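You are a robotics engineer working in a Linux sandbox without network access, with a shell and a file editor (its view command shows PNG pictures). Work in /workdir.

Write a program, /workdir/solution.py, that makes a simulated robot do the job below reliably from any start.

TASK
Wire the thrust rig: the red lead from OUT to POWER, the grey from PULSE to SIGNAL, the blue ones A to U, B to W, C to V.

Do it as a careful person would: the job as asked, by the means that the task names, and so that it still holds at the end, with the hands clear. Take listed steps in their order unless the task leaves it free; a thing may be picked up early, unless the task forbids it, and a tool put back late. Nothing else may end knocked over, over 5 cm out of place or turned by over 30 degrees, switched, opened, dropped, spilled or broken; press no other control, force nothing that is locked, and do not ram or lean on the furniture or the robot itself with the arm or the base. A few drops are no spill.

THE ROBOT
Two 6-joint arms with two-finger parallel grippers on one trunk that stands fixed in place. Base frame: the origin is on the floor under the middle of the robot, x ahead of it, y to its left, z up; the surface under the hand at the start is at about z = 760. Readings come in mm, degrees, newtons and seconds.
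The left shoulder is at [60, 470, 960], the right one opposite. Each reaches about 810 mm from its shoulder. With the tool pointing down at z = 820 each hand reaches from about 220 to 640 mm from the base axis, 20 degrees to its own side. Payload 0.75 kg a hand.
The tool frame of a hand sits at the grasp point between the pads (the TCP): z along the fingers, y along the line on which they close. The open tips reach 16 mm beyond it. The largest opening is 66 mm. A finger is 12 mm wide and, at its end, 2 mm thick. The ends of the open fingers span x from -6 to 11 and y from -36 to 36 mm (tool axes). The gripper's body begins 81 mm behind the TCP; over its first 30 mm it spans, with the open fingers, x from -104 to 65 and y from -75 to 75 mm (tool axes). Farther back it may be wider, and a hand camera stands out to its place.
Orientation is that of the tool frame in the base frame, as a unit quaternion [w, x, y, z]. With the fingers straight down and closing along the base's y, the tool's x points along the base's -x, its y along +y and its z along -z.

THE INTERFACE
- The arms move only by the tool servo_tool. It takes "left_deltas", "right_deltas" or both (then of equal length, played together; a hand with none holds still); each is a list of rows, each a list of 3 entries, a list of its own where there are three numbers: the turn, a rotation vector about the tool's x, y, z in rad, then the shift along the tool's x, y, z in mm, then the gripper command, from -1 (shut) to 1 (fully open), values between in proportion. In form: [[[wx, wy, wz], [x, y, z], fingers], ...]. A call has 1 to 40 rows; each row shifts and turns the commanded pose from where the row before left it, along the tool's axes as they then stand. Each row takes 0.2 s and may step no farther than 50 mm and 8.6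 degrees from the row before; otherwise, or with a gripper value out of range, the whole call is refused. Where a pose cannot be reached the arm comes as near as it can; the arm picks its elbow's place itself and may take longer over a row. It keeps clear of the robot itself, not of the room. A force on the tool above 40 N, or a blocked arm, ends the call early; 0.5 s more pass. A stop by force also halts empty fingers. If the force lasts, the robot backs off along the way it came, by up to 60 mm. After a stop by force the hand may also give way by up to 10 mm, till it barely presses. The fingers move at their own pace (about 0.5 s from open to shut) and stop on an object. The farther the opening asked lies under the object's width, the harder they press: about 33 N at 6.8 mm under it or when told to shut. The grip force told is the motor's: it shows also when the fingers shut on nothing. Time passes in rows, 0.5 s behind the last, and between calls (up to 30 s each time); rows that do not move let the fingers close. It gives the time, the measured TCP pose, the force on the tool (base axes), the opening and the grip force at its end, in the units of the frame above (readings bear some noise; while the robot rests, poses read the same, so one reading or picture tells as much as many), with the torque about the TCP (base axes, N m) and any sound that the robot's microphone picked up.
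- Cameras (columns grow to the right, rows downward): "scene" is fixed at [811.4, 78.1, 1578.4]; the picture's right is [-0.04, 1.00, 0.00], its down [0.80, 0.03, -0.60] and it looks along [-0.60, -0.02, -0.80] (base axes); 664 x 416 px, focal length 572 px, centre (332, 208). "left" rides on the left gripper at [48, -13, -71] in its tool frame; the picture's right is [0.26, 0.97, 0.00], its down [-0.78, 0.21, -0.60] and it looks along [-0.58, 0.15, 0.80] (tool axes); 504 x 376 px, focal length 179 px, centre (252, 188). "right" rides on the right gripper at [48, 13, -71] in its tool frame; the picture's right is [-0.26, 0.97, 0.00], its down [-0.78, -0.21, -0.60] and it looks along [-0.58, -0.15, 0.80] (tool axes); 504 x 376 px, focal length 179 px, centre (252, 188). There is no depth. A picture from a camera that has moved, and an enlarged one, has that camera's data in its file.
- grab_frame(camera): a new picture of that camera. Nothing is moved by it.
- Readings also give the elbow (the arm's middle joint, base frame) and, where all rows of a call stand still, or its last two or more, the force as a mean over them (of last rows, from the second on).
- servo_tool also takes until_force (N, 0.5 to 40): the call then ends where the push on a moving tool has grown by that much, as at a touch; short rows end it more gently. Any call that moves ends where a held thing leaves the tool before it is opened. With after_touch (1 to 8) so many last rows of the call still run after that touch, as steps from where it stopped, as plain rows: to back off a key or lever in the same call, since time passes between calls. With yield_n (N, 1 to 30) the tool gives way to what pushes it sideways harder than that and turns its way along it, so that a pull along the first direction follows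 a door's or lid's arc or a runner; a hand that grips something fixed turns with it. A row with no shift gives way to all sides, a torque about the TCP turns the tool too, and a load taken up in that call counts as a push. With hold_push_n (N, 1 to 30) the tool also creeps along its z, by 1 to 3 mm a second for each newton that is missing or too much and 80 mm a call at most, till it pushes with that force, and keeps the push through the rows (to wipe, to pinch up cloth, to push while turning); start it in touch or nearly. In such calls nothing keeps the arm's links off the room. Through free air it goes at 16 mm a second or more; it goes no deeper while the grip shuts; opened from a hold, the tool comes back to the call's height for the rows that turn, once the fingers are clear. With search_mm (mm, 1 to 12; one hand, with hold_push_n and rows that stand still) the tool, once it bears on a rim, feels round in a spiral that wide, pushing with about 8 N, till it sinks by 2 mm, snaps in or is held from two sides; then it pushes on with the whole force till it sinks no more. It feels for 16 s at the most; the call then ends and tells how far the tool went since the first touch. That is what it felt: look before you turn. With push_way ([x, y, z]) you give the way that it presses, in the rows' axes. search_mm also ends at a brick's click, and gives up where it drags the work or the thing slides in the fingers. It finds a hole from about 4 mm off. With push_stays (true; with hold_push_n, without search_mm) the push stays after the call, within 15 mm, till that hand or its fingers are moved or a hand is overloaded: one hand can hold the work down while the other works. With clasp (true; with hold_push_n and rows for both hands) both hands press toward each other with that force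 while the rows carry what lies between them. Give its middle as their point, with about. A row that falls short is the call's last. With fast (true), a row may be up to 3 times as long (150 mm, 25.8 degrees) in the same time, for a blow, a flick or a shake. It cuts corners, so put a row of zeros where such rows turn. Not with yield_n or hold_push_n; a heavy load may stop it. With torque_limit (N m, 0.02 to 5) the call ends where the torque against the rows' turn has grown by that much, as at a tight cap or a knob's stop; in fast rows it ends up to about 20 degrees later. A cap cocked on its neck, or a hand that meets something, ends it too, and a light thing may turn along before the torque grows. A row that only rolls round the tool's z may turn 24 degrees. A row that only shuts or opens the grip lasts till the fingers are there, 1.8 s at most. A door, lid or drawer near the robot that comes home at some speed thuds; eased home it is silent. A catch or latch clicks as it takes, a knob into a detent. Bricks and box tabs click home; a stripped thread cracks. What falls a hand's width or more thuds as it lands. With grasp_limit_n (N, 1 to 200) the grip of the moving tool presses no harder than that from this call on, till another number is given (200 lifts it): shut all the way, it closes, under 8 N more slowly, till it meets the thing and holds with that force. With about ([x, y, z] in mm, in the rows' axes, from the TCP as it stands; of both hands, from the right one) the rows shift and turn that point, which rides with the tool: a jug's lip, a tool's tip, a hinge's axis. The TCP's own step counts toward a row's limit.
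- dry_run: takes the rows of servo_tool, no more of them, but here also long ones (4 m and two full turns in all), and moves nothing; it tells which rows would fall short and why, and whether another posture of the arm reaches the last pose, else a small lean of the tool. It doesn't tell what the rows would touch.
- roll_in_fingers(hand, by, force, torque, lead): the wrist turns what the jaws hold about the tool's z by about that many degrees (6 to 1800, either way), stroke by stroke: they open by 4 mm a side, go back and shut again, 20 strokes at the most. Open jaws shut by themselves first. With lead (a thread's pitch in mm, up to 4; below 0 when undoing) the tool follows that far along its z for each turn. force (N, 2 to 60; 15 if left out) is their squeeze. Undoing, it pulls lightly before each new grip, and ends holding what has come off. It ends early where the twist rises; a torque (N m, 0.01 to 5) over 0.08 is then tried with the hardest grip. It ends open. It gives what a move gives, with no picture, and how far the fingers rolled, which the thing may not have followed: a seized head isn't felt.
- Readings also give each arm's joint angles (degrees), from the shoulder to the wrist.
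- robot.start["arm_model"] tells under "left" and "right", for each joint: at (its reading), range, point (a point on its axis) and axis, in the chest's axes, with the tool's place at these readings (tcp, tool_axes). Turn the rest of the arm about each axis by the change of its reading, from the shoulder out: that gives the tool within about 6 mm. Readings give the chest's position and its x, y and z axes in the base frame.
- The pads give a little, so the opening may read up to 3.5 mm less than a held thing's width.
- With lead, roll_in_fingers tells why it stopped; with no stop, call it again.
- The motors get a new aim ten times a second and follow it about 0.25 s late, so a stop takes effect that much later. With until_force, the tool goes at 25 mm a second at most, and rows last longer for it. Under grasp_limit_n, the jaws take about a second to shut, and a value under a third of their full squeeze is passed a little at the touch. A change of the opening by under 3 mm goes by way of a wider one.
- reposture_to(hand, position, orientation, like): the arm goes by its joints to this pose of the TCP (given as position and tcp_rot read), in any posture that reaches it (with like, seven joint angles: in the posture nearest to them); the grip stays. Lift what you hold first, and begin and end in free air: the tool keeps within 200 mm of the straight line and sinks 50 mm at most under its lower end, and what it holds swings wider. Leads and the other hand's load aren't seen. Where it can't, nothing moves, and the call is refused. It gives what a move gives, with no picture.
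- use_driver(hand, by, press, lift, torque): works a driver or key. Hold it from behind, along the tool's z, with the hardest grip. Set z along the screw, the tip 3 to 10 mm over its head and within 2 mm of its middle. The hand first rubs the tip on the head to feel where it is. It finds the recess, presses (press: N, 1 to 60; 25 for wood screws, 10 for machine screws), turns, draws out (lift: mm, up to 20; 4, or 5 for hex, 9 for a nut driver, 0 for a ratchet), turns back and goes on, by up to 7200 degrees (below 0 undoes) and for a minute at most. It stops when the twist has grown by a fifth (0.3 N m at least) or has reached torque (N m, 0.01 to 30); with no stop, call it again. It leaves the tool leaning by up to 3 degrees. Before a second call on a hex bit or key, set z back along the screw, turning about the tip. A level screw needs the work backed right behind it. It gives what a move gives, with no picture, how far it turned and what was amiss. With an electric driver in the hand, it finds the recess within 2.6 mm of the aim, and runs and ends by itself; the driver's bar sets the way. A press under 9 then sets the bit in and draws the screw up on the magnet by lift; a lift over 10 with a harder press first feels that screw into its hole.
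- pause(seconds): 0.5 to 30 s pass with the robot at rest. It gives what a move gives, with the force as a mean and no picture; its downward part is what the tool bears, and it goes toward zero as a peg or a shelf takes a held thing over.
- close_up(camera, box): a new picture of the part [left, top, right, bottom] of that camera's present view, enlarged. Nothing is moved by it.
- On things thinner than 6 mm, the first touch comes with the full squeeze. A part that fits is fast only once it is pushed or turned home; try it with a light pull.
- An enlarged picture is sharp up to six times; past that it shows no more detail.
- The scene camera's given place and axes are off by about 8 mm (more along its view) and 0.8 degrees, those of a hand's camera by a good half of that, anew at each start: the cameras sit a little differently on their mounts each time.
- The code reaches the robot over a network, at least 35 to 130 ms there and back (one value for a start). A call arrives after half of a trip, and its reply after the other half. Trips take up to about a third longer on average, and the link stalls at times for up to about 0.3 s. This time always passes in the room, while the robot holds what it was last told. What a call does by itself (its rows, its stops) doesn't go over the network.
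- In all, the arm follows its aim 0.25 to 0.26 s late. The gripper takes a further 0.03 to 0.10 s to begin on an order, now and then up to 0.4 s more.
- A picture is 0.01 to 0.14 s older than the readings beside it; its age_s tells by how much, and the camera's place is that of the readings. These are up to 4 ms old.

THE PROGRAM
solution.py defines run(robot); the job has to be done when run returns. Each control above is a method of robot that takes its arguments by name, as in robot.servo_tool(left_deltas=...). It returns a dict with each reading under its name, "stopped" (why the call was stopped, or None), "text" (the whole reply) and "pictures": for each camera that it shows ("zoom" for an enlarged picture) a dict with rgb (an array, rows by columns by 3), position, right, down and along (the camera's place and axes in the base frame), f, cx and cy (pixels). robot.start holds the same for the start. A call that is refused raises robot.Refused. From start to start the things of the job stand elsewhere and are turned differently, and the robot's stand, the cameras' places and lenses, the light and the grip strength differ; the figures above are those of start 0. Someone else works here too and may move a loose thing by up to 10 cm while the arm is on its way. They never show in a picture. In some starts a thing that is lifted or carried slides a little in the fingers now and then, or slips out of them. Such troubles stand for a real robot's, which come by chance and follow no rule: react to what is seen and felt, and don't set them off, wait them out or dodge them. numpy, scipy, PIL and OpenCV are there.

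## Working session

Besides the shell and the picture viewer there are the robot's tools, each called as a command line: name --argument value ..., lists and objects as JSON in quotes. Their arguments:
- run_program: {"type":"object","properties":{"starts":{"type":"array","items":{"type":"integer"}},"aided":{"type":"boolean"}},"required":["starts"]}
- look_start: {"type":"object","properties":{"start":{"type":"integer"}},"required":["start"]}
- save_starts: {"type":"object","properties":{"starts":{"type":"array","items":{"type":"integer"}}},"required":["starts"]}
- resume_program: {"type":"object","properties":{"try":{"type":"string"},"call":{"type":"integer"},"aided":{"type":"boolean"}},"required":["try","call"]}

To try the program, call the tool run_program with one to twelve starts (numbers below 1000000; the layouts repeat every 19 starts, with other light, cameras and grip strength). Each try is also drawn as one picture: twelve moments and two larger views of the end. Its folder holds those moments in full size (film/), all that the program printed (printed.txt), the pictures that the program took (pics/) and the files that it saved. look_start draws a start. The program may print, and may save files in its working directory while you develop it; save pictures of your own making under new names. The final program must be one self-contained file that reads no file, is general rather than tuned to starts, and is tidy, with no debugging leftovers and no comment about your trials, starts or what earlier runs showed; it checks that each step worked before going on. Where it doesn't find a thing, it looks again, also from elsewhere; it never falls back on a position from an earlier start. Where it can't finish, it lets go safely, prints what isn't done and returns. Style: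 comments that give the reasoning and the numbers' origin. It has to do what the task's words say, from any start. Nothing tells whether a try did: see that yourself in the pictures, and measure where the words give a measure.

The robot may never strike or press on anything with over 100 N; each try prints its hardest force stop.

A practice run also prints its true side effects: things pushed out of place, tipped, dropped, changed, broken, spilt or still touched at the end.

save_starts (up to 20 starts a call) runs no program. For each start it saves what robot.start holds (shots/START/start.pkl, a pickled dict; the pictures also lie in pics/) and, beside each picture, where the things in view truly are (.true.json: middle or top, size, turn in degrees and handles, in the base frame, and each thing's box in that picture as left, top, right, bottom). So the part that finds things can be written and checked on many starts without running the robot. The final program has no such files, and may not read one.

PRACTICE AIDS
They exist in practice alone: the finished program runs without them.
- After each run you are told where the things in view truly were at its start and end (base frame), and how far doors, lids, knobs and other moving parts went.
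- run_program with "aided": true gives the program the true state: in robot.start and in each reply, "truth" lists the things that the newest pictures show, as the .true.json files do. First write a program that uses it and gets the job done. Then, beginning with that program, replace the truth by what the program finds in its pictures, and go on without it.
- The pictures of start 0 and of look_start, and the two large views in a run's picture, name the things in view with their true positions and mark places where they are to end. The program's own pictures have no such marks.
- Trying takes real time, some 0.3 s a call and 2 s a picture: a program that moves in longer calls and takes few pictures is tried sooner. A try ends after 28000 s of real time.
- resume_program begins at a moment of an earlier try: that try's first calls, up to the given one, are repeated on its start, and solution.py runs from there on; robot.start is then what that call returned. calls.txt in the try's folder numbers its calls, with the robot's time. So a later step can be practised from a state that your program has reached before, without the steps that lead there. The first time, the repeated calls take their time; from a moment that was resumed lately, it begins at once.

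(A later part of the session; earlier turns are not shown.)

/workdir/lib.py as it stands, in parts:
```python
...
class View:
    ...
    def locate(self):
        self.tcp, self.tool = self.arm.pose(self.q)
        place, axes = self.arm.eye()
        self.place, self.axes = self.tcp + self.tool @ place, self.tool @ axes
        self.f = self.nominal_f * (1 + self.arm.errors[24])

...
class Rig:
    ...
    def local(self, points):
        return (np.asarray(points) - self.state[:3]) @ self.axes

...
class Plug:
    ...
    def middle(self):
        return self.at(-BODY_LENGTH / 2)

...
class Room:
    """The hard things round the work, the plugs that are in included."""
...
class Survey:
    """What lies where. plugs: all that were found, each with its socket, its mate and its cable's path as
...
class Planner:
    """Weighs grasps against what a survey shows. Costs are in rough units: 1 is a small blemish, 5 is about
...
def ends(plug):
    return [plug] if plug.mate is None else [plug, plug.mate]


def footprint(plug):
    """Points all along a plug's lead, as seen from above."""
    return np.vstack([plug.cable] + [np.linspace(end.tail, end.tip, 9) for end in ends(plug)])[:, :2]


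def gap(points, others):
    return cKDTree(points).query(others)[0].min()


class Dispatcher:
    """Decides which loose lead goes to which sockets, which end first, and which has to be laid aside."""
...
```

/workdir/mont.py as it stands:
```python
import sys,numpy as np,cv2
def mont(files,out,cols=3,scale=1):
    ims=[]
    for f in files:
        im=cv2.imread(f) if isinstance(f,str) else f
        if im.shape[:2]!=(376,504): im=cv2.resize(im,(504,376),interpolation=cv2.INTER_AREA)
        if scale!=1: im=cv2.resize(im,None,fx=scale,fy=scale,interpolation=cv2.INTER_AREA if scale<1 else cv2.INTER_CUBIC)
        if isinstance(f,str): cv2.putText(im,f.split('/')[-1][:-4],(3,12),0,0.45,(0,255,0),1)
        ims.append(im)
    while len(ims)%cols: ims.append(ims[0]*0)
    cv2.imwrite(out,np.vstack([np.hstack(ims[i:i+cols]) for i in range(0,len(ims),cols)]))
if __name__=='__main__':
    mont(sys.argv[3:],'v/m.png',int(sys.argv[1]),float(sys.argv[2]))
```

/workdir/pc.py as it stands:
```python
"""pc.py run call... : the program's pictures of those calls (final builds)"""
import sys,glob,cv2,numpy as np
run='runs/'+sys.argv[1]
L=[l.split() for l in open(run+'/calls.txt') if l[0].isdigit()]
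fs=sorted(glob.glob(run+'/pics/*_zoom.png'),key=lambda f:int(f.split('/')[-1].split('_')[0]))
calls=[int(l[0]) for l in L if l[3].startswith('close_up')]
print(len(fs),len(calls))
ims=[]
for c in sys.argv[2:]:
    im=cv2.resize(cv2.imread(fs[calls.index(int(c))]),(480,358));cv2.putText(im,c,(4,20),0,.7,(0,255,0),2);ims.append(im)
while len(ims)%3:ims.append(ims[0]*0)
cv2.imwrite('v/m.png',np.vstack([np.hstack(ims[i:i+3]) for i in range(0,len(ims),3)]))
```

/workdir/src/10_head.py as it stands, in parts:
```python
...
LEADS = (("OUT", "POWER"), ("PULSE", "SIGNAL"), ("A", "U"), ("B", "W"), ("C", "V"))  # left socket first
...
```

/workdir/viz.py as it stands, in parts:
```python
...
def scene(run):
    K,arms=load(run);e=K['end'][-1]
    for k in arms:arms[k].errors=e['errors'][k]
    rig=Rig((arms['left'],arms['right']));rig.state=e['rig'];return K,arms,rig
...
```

View /workdir/v/m.png

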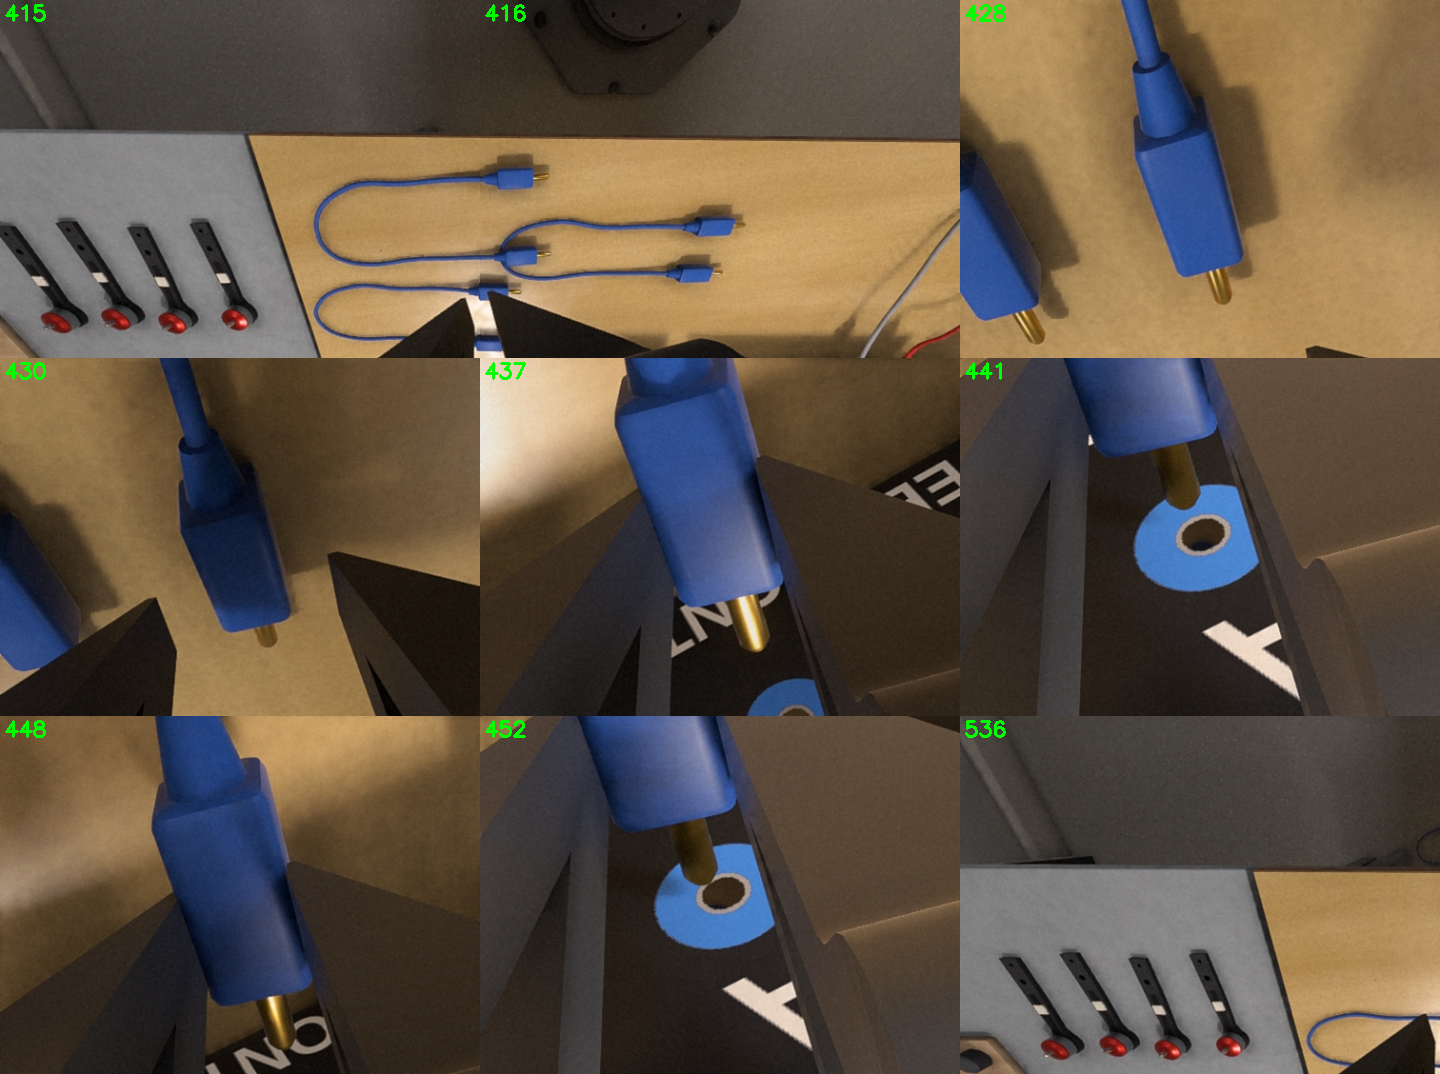

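```bash
cd /workdir; cat > hk.py <<'EOF'
"""hk.py pattern : before A's first plug, how near its bend is to other leads' plugs, and how far those moved"""
import sys
from viz import *
from multiprocessing import Pool
def one(run):
    K,arms,rig=scene(run);ss=K['survey']
    k=max(i for i,s in enumerate(ss) if len(s['filled'])==4)
    out=[]
    for s in ss[k:k+2]:
        for v in s['views']:v.locate()
        out.append(Survey(rig,s['views'],set(s['filled'])))
    room=Room(rig);room.filled=set(ss[k]['filled'])
    D=Dispatcher(Planner(room,out[0],[]),LEADS[2:],collections.Counter())
    A=D.roles[LEADS[2]];c=np.mean([e.middle for e in ends(A)],0)
    t=run[-2:]+' %s A(%4d,%4d) reach %3d '%(sorted(set(ss[k+1]['filled'])-room.filled),*rig.local(c)[:2],np.linalg.norm(A.cable-c,axis=1).max())
    for l in LEADS[3:]:
        for e in sorted(ends(D.roles[l]),key=lambda e:e.middle[0]):
            t+=' | %s(%4d,%4d) r%3d g%3d mv%3d'%(l[0],*rig.local(e.tip)[:2],np.linalg.norm(e.tip-c),gap(footprint(A),np.linspace(e.tail,e.tip,9)[:,:2]),min(np.linalg.norm(p.middle-e.middle) for p in out[1].plugs))
    return t
with Pool(2) as p:print('\n'.join(p.map(one,sorted(glob.glob('runs/'+sys.argv[1])),1)))
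EOF
python3 build.py dbg; python3 hk.py '02[345]*' | cut -c1-150
```

```text
61 ['A'] A(-114, -66) reach 160  | B(-151,-251) r188 g 32 mv  0 | B( -94,-269) r204 g 75 mv  0 | C( -65,-284) r222 g105 mv  0 | C( -24,-285) r236 g137
62 ['A'] A(-118,-107) reach 113  | B(-173,-255) r158 g 47 mv  0 | B(-111,-250) r142 g 38 mv  0 | C( -90,-275) r170 g 69 mv  0 | C( -25,-271) r187 g106
63 ['U'] A( -87, -18) reach  95  | B(-180,-256) r256 g186 mv  0 | B(-121,-245) r229 g169 mv  0 | C( -63,-287) r270 g210 mv  0 | C( -35,-272) r259 g201
64 ['A'] A(-120, -66) reach 151  | B(-173,-258) r198 g 52 mv  0 | B(-118,-247) r181 g 33 mv  0 | C( -81,-282) r219 g 80 mv  0 | C( -29,-277) r229 g112
65 ['U'] A( -58, -38) reach 108  | B(-149,-302) r278 g179 mv  0 | B(-108,-284) r250 g155 mv  0 | C( -80,-273) r235 g142 mv  0 | C( -30,-272) r235 g134
66 ['A'] A(-104, -59) reach 162  | B(-170,-252) r204 g 42 mv  0 | B(-116,-255) r195 g 48 mv  0 | C( -84,-273) r215 g 80 mv  0 | C( -33,-270) r223 g114
67 ['A'] A(-114, -58) reach 161  | B(-166,-255) r203 g 41 mv  0 | B(-114,-249) r190 g 49 mv  0 | C( -91,-288) r231 g 94 mv  0 | C( -59,-275) r223 g105
68 ['A'] A( -79, -91) reach 147  | B(-149,-242) r166 g 44 mv  0 | B( -99,-259) r168 g 80 mv  0 | C(-163,-331) r254 g131 mv  0 | C( -51,-270) r181 g118
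69 ['A'] A( -95, -57) reach 164  | B(-157,-253) r205 g 49 mv  0 | B( -99,-250) r193 g 32 mv  0 | C( -90,-279) r222 g 63 mv  0 | C( -35,-266) r217 g 82
70 ['A'] A(-100, -57) reach 163  | B(-178,-250) r208 g 45 mv  0 | B(-114,-257) r201 g 54 mv  0 | C( -84,-285) r228 g 93 mv  0 | C( -21,-276) r232 g131
71 ['A'] A(-115, -79) reach 139  | B(-184,-257) r190 g 61 mv  0 | B(-120,-248) r169 g 29 mv  0 | C( -74,-270) r196 g 62 mv  0 | C( -18,-272) r216 g 97
72 ['U'] A(-123, -50) reach 164  | B(-172,-257) r212 g 76 mv  0 | B(-108,-248) r198 g 36 mv  0 | C( -71,-271) r226 g 63 mv  0 | C( -16,-273) r247 g 96
73 ['A'] A(-119, -55) reach 161  | B(-176,-256) r208 g 48 mv  0 | B(-108,-250) r195 g 46 mv  0 | C( -76,-270) r219 g 80 mv  0 | C( -24,-271) r236 g121
74 ['U'] A( -51, -26) reach 158  | B(-167,-255) r257 g 99 mv  0 | B(-110,-251) r232 g 86 mv  0 | C( -80,-273) r249 g115 mv  0 | C( -26,-273) r248 g140
75 ['A'] A( -94, -69) reach 164  | B(-172,-252) r199 g 37 mv  0 | B(-107,-252) r183 g 58 mv  0 | C( -89,-273) r204 g 86 mv  0 | C( -38,-270) r209 g121
76 ['U'] A(-104, -49) reach 162  | B(-151,-244) r200 g 49 mv  0 | B( -91,-259) r210 g 48 mv  0 | C( -75,-272) r224 g 66 mv  0 | C( -23,-273) r238 g 95
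77 ['A'] A(-114, -52) reach 162  | B(-177,-258) r216 g 60 mv  0 | B(-115,-248) r196 g 36 mv  0 | C( -80,-271) r221 g 71 mv  0 | C( -17,-277) r245 g118
78 ['A'] A(-122,-122) reach 162  | B(-178,-255) r144 g 34 mv  3 | B(-120,-248) r125 g  2 mv 31 | C( -82,-268) r151 g 16 mv  0 | C( -26,-273) r178 g 72
79 ['A'] A(-102, -85) reach 144  | B(-160,-247) r171 g 32 mv  0 | B( -97,-256) r170 g 52 mv  0 | C( -72,-266) r183 g 74 mv  0 | C( -14,-276) r210 g122
80 ['A'] A(-115, -63) reach 159  | B(-149,-249) r189 g 33 mv  0 | B( -95,-269) r207 g 76 mv  0 | C( -67,-282) r224 g104 mv  0 | C( -29,-280) r233 g132
81 ['A'] A( -47, -39) reach 116  | B(-173,-256) r250 g192 mv  0 | B(-110,-251) r221 g160 mv  0 | C( -87,-275) r239 g178 mv  0 | C( -23,-272) r234 g179
82 ['A'] A(-122,-161) reach  93  | B(-180,-256) r111 g 55 mv  0 | B(-121,-249) r 87 g 40 mv  0 | C( -70,-285) r134 g 68 mv  0 | C( -42,-269) r133 g 49
83 ['A'] A(-119, -64) reach 152  | B(-174,-258) r200 g 53 mv  0 | B(-117,-250) r185 g 35 mv  0 | C( -80,-282) r220 g 80 mv  0 | C( -27,-278) r233 g114
84 ['U'] A( -58, -38) reach 109  | B(-189,-261) r258 g154 mv  0 | B(-110,-251) r219 g123 mv  0 | C( -87,-274) r237 g145 mv  0 | C( -25,-274) r237 g135
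85 ['A'] A(-105, -56) reach 161  | B(-170,-250) r204 g 42 mv  0 | B(-116,-257) r200 g 51 mv  0 | C( -90,-276) r219 g 80 mv  0 | C( -36,-269) r223 g111
86 ['A'] A(-112, -59) reach 161  | B(-165,-253) r201 g 40 mv  0 | B(-113,-250) r190 g 50 mv  0 | C( -90,-289) r231 g 95 mv  0 | C( -59,-275) r222 g104
87 ['A'] A(-104, -50) reach 161  | B(-151,-248) r203 g 56 mv  0 | B(-102,-256) r206 g 45 mv  0 | C(-169,-348) r304 g151 mv  0 | C( -57,-278) r232 g 74
88 ['U'] A(-130, -45) reach 162  | B(-154,-250) r206 g 47 mv  0 | B(-100,-253) r210 g 57 mv  0 | C( -76,-277) r237 g 90 mv  0 | C( -38,-277) r249 g118
89 ['A'] A( -97, -61) reach 163  | B(-175,-250) r204 g 40 mv  0 | B(-113,-257) r196 g 53 mv  0 | C( -83,-283) r222 g 92 mv  0 | C( -24,-276) r226 g128
90 ['A'] A(-116, -77) reach 139  | B(-185,-257) r192 g 62 mv  2 | B(-122,-248) r170 g 30 mv  0 | C( -73,-270) r197 g 65 mv  0 | C( -16,-273) r219 g102
91 ['U'] A(-121, -49) reach 164  | B(-169,-255) r210 g 71 mv  0 | B(-106,-251) r201 g 38 mv  0 | C( -70,-271) r227 g 64 mv  0 | C( -17,-273) r246 g 97
92 ['A'] A(-116, -56) reach 162  | B(-174,-254) r205 g 43 mv  0 | B(-108,-250) r194 g 50 mv  0 | C( -75,-271) r218 g 87 mv  0 | C( -21,-275) r238 g131
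93 ['U'] A( -51, -26) reach 157  | B(-166,-253) r254 g 96 mv  1 | B(-110,-250) r231 g 85 mv  0 | C( -78,-272) r248 g115 mv  0 | C( -22,-277) r252 g145
94 ['A'] A( -98, -69) reach 164  | B(-169,-251) r195 g 34 mv  0 | B(-105,-253) r184 g 60 mv  0 | C( -88,-272) r203 g 85 mv  0 | C( -36,-271) r211 g123
95 ['A'] A(-103, -50) reach 162  | B(-151,-244) r199 g 46 mv  0 | B( -93,-261) r211 g 50 mv  0 | C( -74,-271) r223 g 65 mv  0 | C( -21,-274) r238 g 98
96 ['A'] A(-118, -52) reach 162  | B(-173,-257) r212 g 56 mv  0 | B(-112,-248) r196 g 37 mv  0 | C( -79,-272) r223 g 71 mv  0 | C( -16,-276) r246 g118
```

run_program --starts '[97]'

```text
start 97: the program ran to its end; ended at 1118 s after 839 calls; force stops 0; side effects: none; picture: runs/029_start97/film.png
truly, at the start (base frame, mm): red rig lead middle [440.0, 233.0, 762.0]; red rig plug middle [449.0, 323.0, 766.0], turned 109.0 degrees; red rig plug middle [489.0, 325.0, 766.0], turned 23.0 degrees; grey rig lead middle [291.0, 156.0, 762.0]; grey rig plug middle [308.0, 262.0, 766.0], turned 34.0 degrees; grey rig plug middle [345.0, 248.0, 766.0], turned 63.0 degrees; blue rig lead middle [340.0, -89.0, 762.0]; blue rig plug middle [319.0, 15.0, 766.0], turned 76.0 degrees; blue rig plug middle [359.0, 15.0, 766.0], turned 103.0 degrees; blue rig lead middle [419.0, -248.0, 762.0]; blue rig plug middle [402.0, -144.0, 766.0], turned 73.0 degrees; blue rig plug middle [442.0, -145.0, 766.0], turned 101.0 degrees; blue rig lead middle [319.0, -154.0, 763.0]; blue rig plug middle [306.0, -49.0, 766.0], turned 16.0 degrees; blue rig plug middle [346.0, -52.0, 766.0], turned -70.0 degrees; sponge middle [625.0, -25.0, 769.0]
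truly, at the end (base frame, mm): red rig lead middle [375.0, 167.0, 782.0]; red rig plug middle [461.0, 235.0, 796.0], turned -134.0 degrees; red rig plug middle [460.0, 74.0, 796.0], turned -87.0 degrees; grey rig lead middle [364.0, 89.0, 778.0]; grey rig plug middle [464.0, 145.0, 796.0], turned 139.0 degrees; grey rig plug middle [464.0, 32.0, 796.0], turned -90.0 degrees; blue rig lead middle [367.0, -85.0, 778.0]; blue rig plug middle [462.0, -10.0, 796.0], turned 91.0 degrees; blue rig plug middle [463.0, -161.0, 796.0], turned 16.0 degrees; blue rig lead middle [363.0, -150.0, 779.0]; blue rig plug middle [462.0, -94.0, 796.0], turned -13.0 degrees; blue rig plug middle [463.0, -205.0, 796.0], turned 175.0 degrees; blue rig lead middle [374.0, -149.0, 780.0]; blue rig plug middle [462.0, -52.0, 796.0], turned 89.0 degrees; blue rig plug middle [462.0, -249.0, 796.0], turned 129.0 degrees; motor arm middle [383.0, -554.0, 754.0], turned 2.0 degrees
truly, parts that move: fourth motor turns from 0 (shut) to 360 (open) degrees: 0 at the start, 0 to 0 on the way, 0 at the end; transmitter bind button slides from 0 (shut) to 2 (open) mm: -0 at the start, -0 to -0 on the way, -0 at the end
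All five leads are wired.
```

```bash
cd /workdir && ls && ls src && wc -l src/* && cat src/75_order.py
```

```text
bak
build.py
chk.py
cl.py
ed.py
ev.py
exp
fm.py
gp.py
hf.py
hk.py
ins.py
ist.py
jam.py
lg.py
lg.sh
lib.py
lr.sh
mkres.py
mont.py
nf.py
nv.py
old
pc.py
pics
pl.py
raw.py
rp.py
runs
sc.py
seatcmp.py
shots
solution.py
src
st.py
start0
sv.py
tl.py
v
viz.py
vv.py
wo.py
zo.py
05_dbg.py
10_head.py
20_arm.py
30_rig.py
40_plug.py
50_room.py
60_survey.py
70_plan.py
75_order.py
78_insert.py
80_job.py
    36 src/05_dbg.py
    72 src/10_head.py
   325 src/20_arm.py
   203 src/30_rig.py
   209 src/40_plug.py
    78 src/50_room.py
   295 src/60_survey.py
   253 src/70_plan.py
   225 src/75_order.py
   151 src/78_insert.py
   429 src/80_job.py
  2276 total
# ---------------------------------------------------------------------------------------------------
# Keeping the leads apart
# ---------------------------------------------------------------------------------------------------

# A wired lead's loop covers the table in front of its sockets, and a loose lead under it would tangle with
# it. So each lead waits beside the loops that come before it, in a lane from which it goes in untwisted:
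# the middle between its plugs (rig frame) and whether their pins point left (1) or right (-1).
LANES = dict(zip(LEADS, ((-75, 190, 1), (-122, 330, -1), (-115, -45, 1), (-138, -272, 1), (-138, -314, 1))))
SIDING = (-53, -296, 1)  # the last two lanes overlap, so the last lead waits behind them till it is due

# A lead keeps the shape of a hairpin, 40 mm wide and 165 mm from its bend to the plugs' middles, 190 mm to
# the pins' tips. Held at the bend it is towed like a trailer. Where it would have to go plugs first, it is
# lifted instead, along an arc round the tips so that they hardly slide: (mm back from the plugs' middles,
# mm over the table). At the top it hangs clear of the plugs that are in.
HAIRPIN = 165.0
ARC = ((0, 250), (25, 195), (75, 155), (130, 100), (160, 45), (167, 3))
TOW_HEIGHT = 17.0  # over a lying plug
NEAREST = 255.0  # x at which a hand on the table still clears the robot's shoulder


def ends(plug):
    return [plug] if plug.mate is None else [plug, plug.mate]


def footprint(plug):
    """Points all along a plug's lead, as seen from above."""
    return np.vstack([plug.cable] + [np.linspace(end.tail, end.tip, 9) for end in ends(plug)])[:, :2]


def gap(points, others):
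    return cKDTree(points).query(others)[0].min()


class Dispatcher:
    """Decides which loose lead goes to which sockets, which end first, and which has to be laid aside."""

    def __init__(self, planner, leads, laid):
        self.planner, self.rig, self.laid = planner, planner.rig, laid
        plugs = planner.survey.plugs
        self.waiting = [lead for lead in leads if not planner.room.filled & set(lead)]
        self.lanes = {**LANES, LEADS[-1]: SIDING} if LEADS[-2] in self.waiting else LANES
        self.loose = [plug for k, plug in enumerate(plugs)
                      if plug.mate not in plugs[:k] and not any(end.socket for end in ends(plug))]
        self.first_end = functools.lru_cache(None)(self.first_end)
        self.roles = {}
        for colour in COLOURS:
            leads = [lead for lead in self.waiting if SOCKETS[lead[0]][0] == colour]
            found = [plug for plug in self.loose if plug.colour == colour]
            found += [None] * (len(leads) - len(found))
            cast = min(itertools.permutations(found, len(leads)), key=lambda cast: sum(map(self.effort, cast, leads)))
            self.roles.update({lead: plug for lead, plug in zip(leads, cast) if plug is not None})

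    def in_lane(self, lead, back, across=0.0, up=0.0):
        x, y, way = self.lanes[lead]
        return self.rig.world([x + across, y - way * back, up - SOCKET_HEIGHT])

    def off_lane(self, plug, lead):
        """How far a lead is from a lane; sideways counts double, as towing mends that only slowly."""
        return np.linalg.norm((footprint(plug).mean(0) - self.in_lane(lead, 75)[:2]) * [2, 1])

    def effort(self, plug, lead):
        return 0 if plug is None else self.off_lane(plug, lead) ** 2

    def strain(self, plug, name, lead):
        """The cost of putting this end in first, while its mate stays where it lies."""
        mate, side = plug.mate, -1 if name == lead[0] else 1
        # Pulling a plug forwards turns the hairpin round: the mate swings outwards by up to 50 mm, which must
        # bring it neither over the table's edge nor against the boxes.
        forwards = (self.rig.socket(name) - plug.middle)[1] * plug.axes[1, 0]
        lies, y, _ = self.rig.local(mate.middle)
        in_front = ramp((plug.middle - mate.middle)[0], -10, 10)
        x = lies + (1 - 2 * in_front) * 50 * ramp(forwards, 30, 120)
        thrown = (in_front * (0.3 * ramp(x, -80, -150) + 1.7 * ramp(x, -160, -195))
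                  + 1.5 * ramp(x, -25, 0) * ramp(y, -345, -305))
        # The mate must not have to cross the first half of the cable, which would twist the two together: it
        # has to lie towards its own socket already, or be free to pass in front of the first one's bulge.
        crosses = ramp(side * (y - SOCKETS[name][1]), 60, 20)
        if side * mate.axes[1, 0] > 0.3:
            crosses = min(crosses, ramp(max(x, lies), -125, -100))
        # The cable has to span the distance and bend out of the boot, with a radius of 25 mm.
        chord = mate.middle - self.rig.world([-BODY_LENGTH - BOOT_LENGTH, SOCKETS[name][1], 0])
        bend = np.arccos(unit(chord) @ -self.rig.axes[:, 0])
        dragged = ramp(np.linalg.norm(chord) + 25 * (bend - np.sin(bend)) - CABLE_LENGTH, 20, 90)
        # Going far backwards, the plug would push its cable into a curl.
        curled = ramp(forwards, -110, -200)
        return 5 * (thrown + crosses + dragged + curled + ((turning(plug) > 0) != (name == lead[0])))

    def first_end(self, plug, lead):
        """The best way to begin a lead: (cost for both ends, plug, socket)."""
        if plug.mate is None:
            return 20, plug, lead[0]
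        best = np.inf, None, None
        options = [(self.strain(end, name, lead), end, name) for end in ends(plug) for name in lead]
        for strain, end, name in sorted(options, key=lambda option: option[0]):
            if strain < best[0]:
                # An end that cannot be taken as it lies can be moved first, which bounds its cost.
                first, second = self.planner.direct(end, name), self.planner.direct(end.mate, lead[name == lead[0]])
                cost = strain + min(first[0], 6) + 0.7 * min(second[0], 8)
                if cost < best[0]:
                    best = cost, end, name
        return best

    def covered(self, plug, lead):
        """Whether the loop of an earlier lead that is still to be wired would come to lie on this one."""
        middles, cable = self.rig.local([end.middle for end in ends(plug)]), self.rig.local(plug.cable)
        for left, right in self.waiting[:self.waiting.index(lead)]:
            centre, half = (SOCKETS[left][1] + SOCKETS[right][1]) / 2, (SOCKETS[left][1] - SOCKETS[right][1]) / 2
            if np.abs(middles[:, 1] - centre).min() < half + 28 or np.abs(cable[:, 1] - centre).min() < half:
                return True
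        return False

    def swept(self, plug, lead):
        """Whether an earlier lead would hook this one's plugs when its bend swings from its lane to the front."""
        for x, y, way in (self.lanes[earlier] for earlier in self.waiting[:self.waiting.index(lead)]):
            for ahead, aside, _ in self.rig.local([end.tip for end in ends(plug)]) - [x, y, 0]:
                if ahead < 20 and way * aside < 0 and np.hypot(ahead, aside) < HAIRPIN + 20:
                    return True
        return False

    def ready(self, plug, lead):
        """Whether a loose lead can stay as it lies. One that will not lie better is given up on."""
        laid = self.laid[self.lanes[lead]]
        if self.covered(plug, lead):
            return laid >= 3
        if self.swept(plug, lead):
            return laid >= 1
        return lead != self.waiting[0] or laid >= 2 or self.first_end(plug, lead)[0] < 3.5 + 4 * laid

    def touched(self, plug):
        return [other for other in self.loose if other is not plug and gap(footprint(plug), footprint(other)) < 7]

    def blocking(self, lead):
        """The other leads that lie in this one's lane."""
        lane = [self.in_lane(lead, back, across)[:2] for back in range(-25, 170, 10) for across in (-30, 0, 30)]
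        return [other for other, plug in self.roles.items() if other != lead and gap(lane, footprint(plug)) < 16]

    def next_to_move(self):
        """The lead that is best moved to its lane now, as (lead, arm, grasp, angles on the way), or None."""
        due = [lead for lead, plug in self.roles.items() if not self.ready(plug, lead)]
        due += [other for other in self.roles if other not in due and not self.laid[self.lanes[other]]
                and any(other in self.blocking(lead) for lead in due)]
        best, choice = 22.0, None
        crowds = [(3 + self.lanes[lead][2]) * len(set(self.blocking(lead)) & set(due))
                  + len(self.touched(self.roles[lead])) / 2 for lead in due]
        for crowd, lead in sorted(zip(crowds, due)):
            if crowd < best:
                cost, *way = self.move(self.roles[lead], lead)
                if crowd + cost < best and (cost < 8 or lead != self.waiting[0]):
                    best, choice = crowd + cost, (lead, *way)
        log(0, "DUE", " ".join("%s(%d,%d)" % (l[0], *self.rig.local(self.roles[l].middle)[:2]) for l in due), best) if due else None  # DBG
        return choice

    def tow_line(self, plugs, bend, lead):
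        """Where to tow a lead's bend so that its plugs come to their lane, and the way it then points."""
        x, y, way = self.lanes[lead]
        now = self.rig.local(plugs)
        travel = max(way * (now[1] - y), 35)
        end_y = max(now[1] - way * (travel + HAIRPIN), TABLE_RIGHT + 12)
        end_x = np.clip(x + HAIRPIN * np.clip((x - now[0]) / travel, -0.35, 0.35),
                        TABLE_FRONT + 25, -45 if end_y > -330 else -10)
        end = self.rig.world([end_x, end_y, -SOCKET_HEIGHT])
        # A trailer swings in behind its hitch along a tractrix.
        course, trailer = (np.arctan2(line[1], line[0]) for line in (bend - end, plugs - bend))
        left_over = np.exp(-np.linalg.norm(bend - end) / HAIRPIN)
        return end, course + 2 * np.arctan(np.tan((trailer - course) / 2) * left_over)

    def move(self, plug, lead):
        """The best way to take a lead at its bend and bring it to its lane: (cost, arm, grasp, angles)."""
        best, rig, way = (np.inf, None, None, None), self.rig, self.lanes[lead][2]
        plugs = np.mean([end.middle for end in ends(plug)], 0)
        plug = max(ends(plug), key=lambda end: len(end.cable))
        length = path_lengths(plug.cable)[-1]
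        half = length / 2 if plug.traced else CABLE_LENGTH / 2
        before, bend, after = resample(plug.cable, half + np.array([-50, 0, 50]))
        inwards = before + after - 2 * bend if length > half + 35 else plugs - bend
        heading = np.arctan2(inwards[1], inwards[0])
        towed = way * (plugs - bend)[1] > 20 and way * (rig.local(plugs)[1] - self.lanes[lead][1]) > -40
        end, final = self.tow_line(plugs, bend, lead) if towed else (None, rig.yaw + way * np.pi / 2)
        swing = wrap(final - heading)

        def stations(grasp):
            level = along_frame(grasp.frame[:, 0], 0) @ hand_axes(0, grasp.pitch)
            spin, beside = turn(UP * swing), (grasp.pad - bend) * [1, 1, 0]
            if towed:
                raised, goal = grasp.pad + TOW_HEIGHT * grasp.frame[:, 2], end + spin @ beside
                goal[0] = max(goal[0], NEAREST)
                # Sideways sooner than along, which also gets the hand away from the boxes.
                line = goal + UP * TOW_HEIGHT - raised
                return [(raised, grasp.pose()[1])] + [
                    (raised + line * [part ** 0.5, part, part], turn(UP * swing * part) @ level)
                    for part in (0.2, 0.45, 0.7, 1)] + [(goal + UP * 3, spin @ level)]
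            rise = [(np.r_[(plugs + (grasp.pad - plugs) * back / HAIRPIN)[:2], rig.table + up], level)
                    for back, up in ARC[3::-1] if rig.table + up > grasp.pad[2] + HOVER]
            return [(grasp.pad + HOVER * grasp.frame[:, 2], grasp.pose()[1])] + rise + [
                (self.in_lane(lead, back, 0, up) + spin @ beside * back / HAIRPIN, spin @ level) for back, up in ARC]

        for offset in (0, 10, -10, 22, -22, 36, -36, 55, -55, 80, -80):
            lopsided = abs(offset) / (18 if towed else 8)
            if lopsided > best[0] or not 10 < half + offset <= length - 8:
                continue
            for grasp, arm in itertools.product(self.planner.on_cable(plug, half + offset)[:6], rig.arms):
                cost = grasp.cost + lopsided
                path = [grasp.joints(arm) if cost < best[0] else None]
                for pad, tool in stations(grasp):
                    if path[-1] is not None:
                        q, stretch = self.reach_out(arm, pad, tool)
                        path.append(q)
                        cost += stretch
                if path[-1] is not None:
                    twist = np.sort(np.abs(np.diff(np.array(path)[:, 5])))
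                    if twist[-1 if towed else -2] < np.pi / 2 and cost + 0.15 * twist[-1] < best[0]:
                        best = cost + 0.15 * twist[-1], arm, grasp, path[1:]
        return best

    def reach_out(self, arm, pad, tool):
        """Angles that bring the fingertips to a point, and at what cost. High up, where the arm's reach is
        less, the hand may lean outwards and stop short."""
        out = unit((pad - arm.points[1]) * [1, 1, 0])
        for lean, short in ((0, 0), (12, 0), (24, 0), (30, 30), (30, 70), (30, 120), (30, 170)):
            axes = turn(cross(out, UP) * lean * DEG) @ tool
            tcp = pad - short * out - axes @ PAD
            q = arm.solve(tcp, axes) if 3 * lean + short <= pad[2] - self.rig.table + 20 else None
            if q is not None and self.planner.room.clearance(tcp, axes, 4) > 2:
                return q, lean / 200 + short / 200
        return None, 0
```

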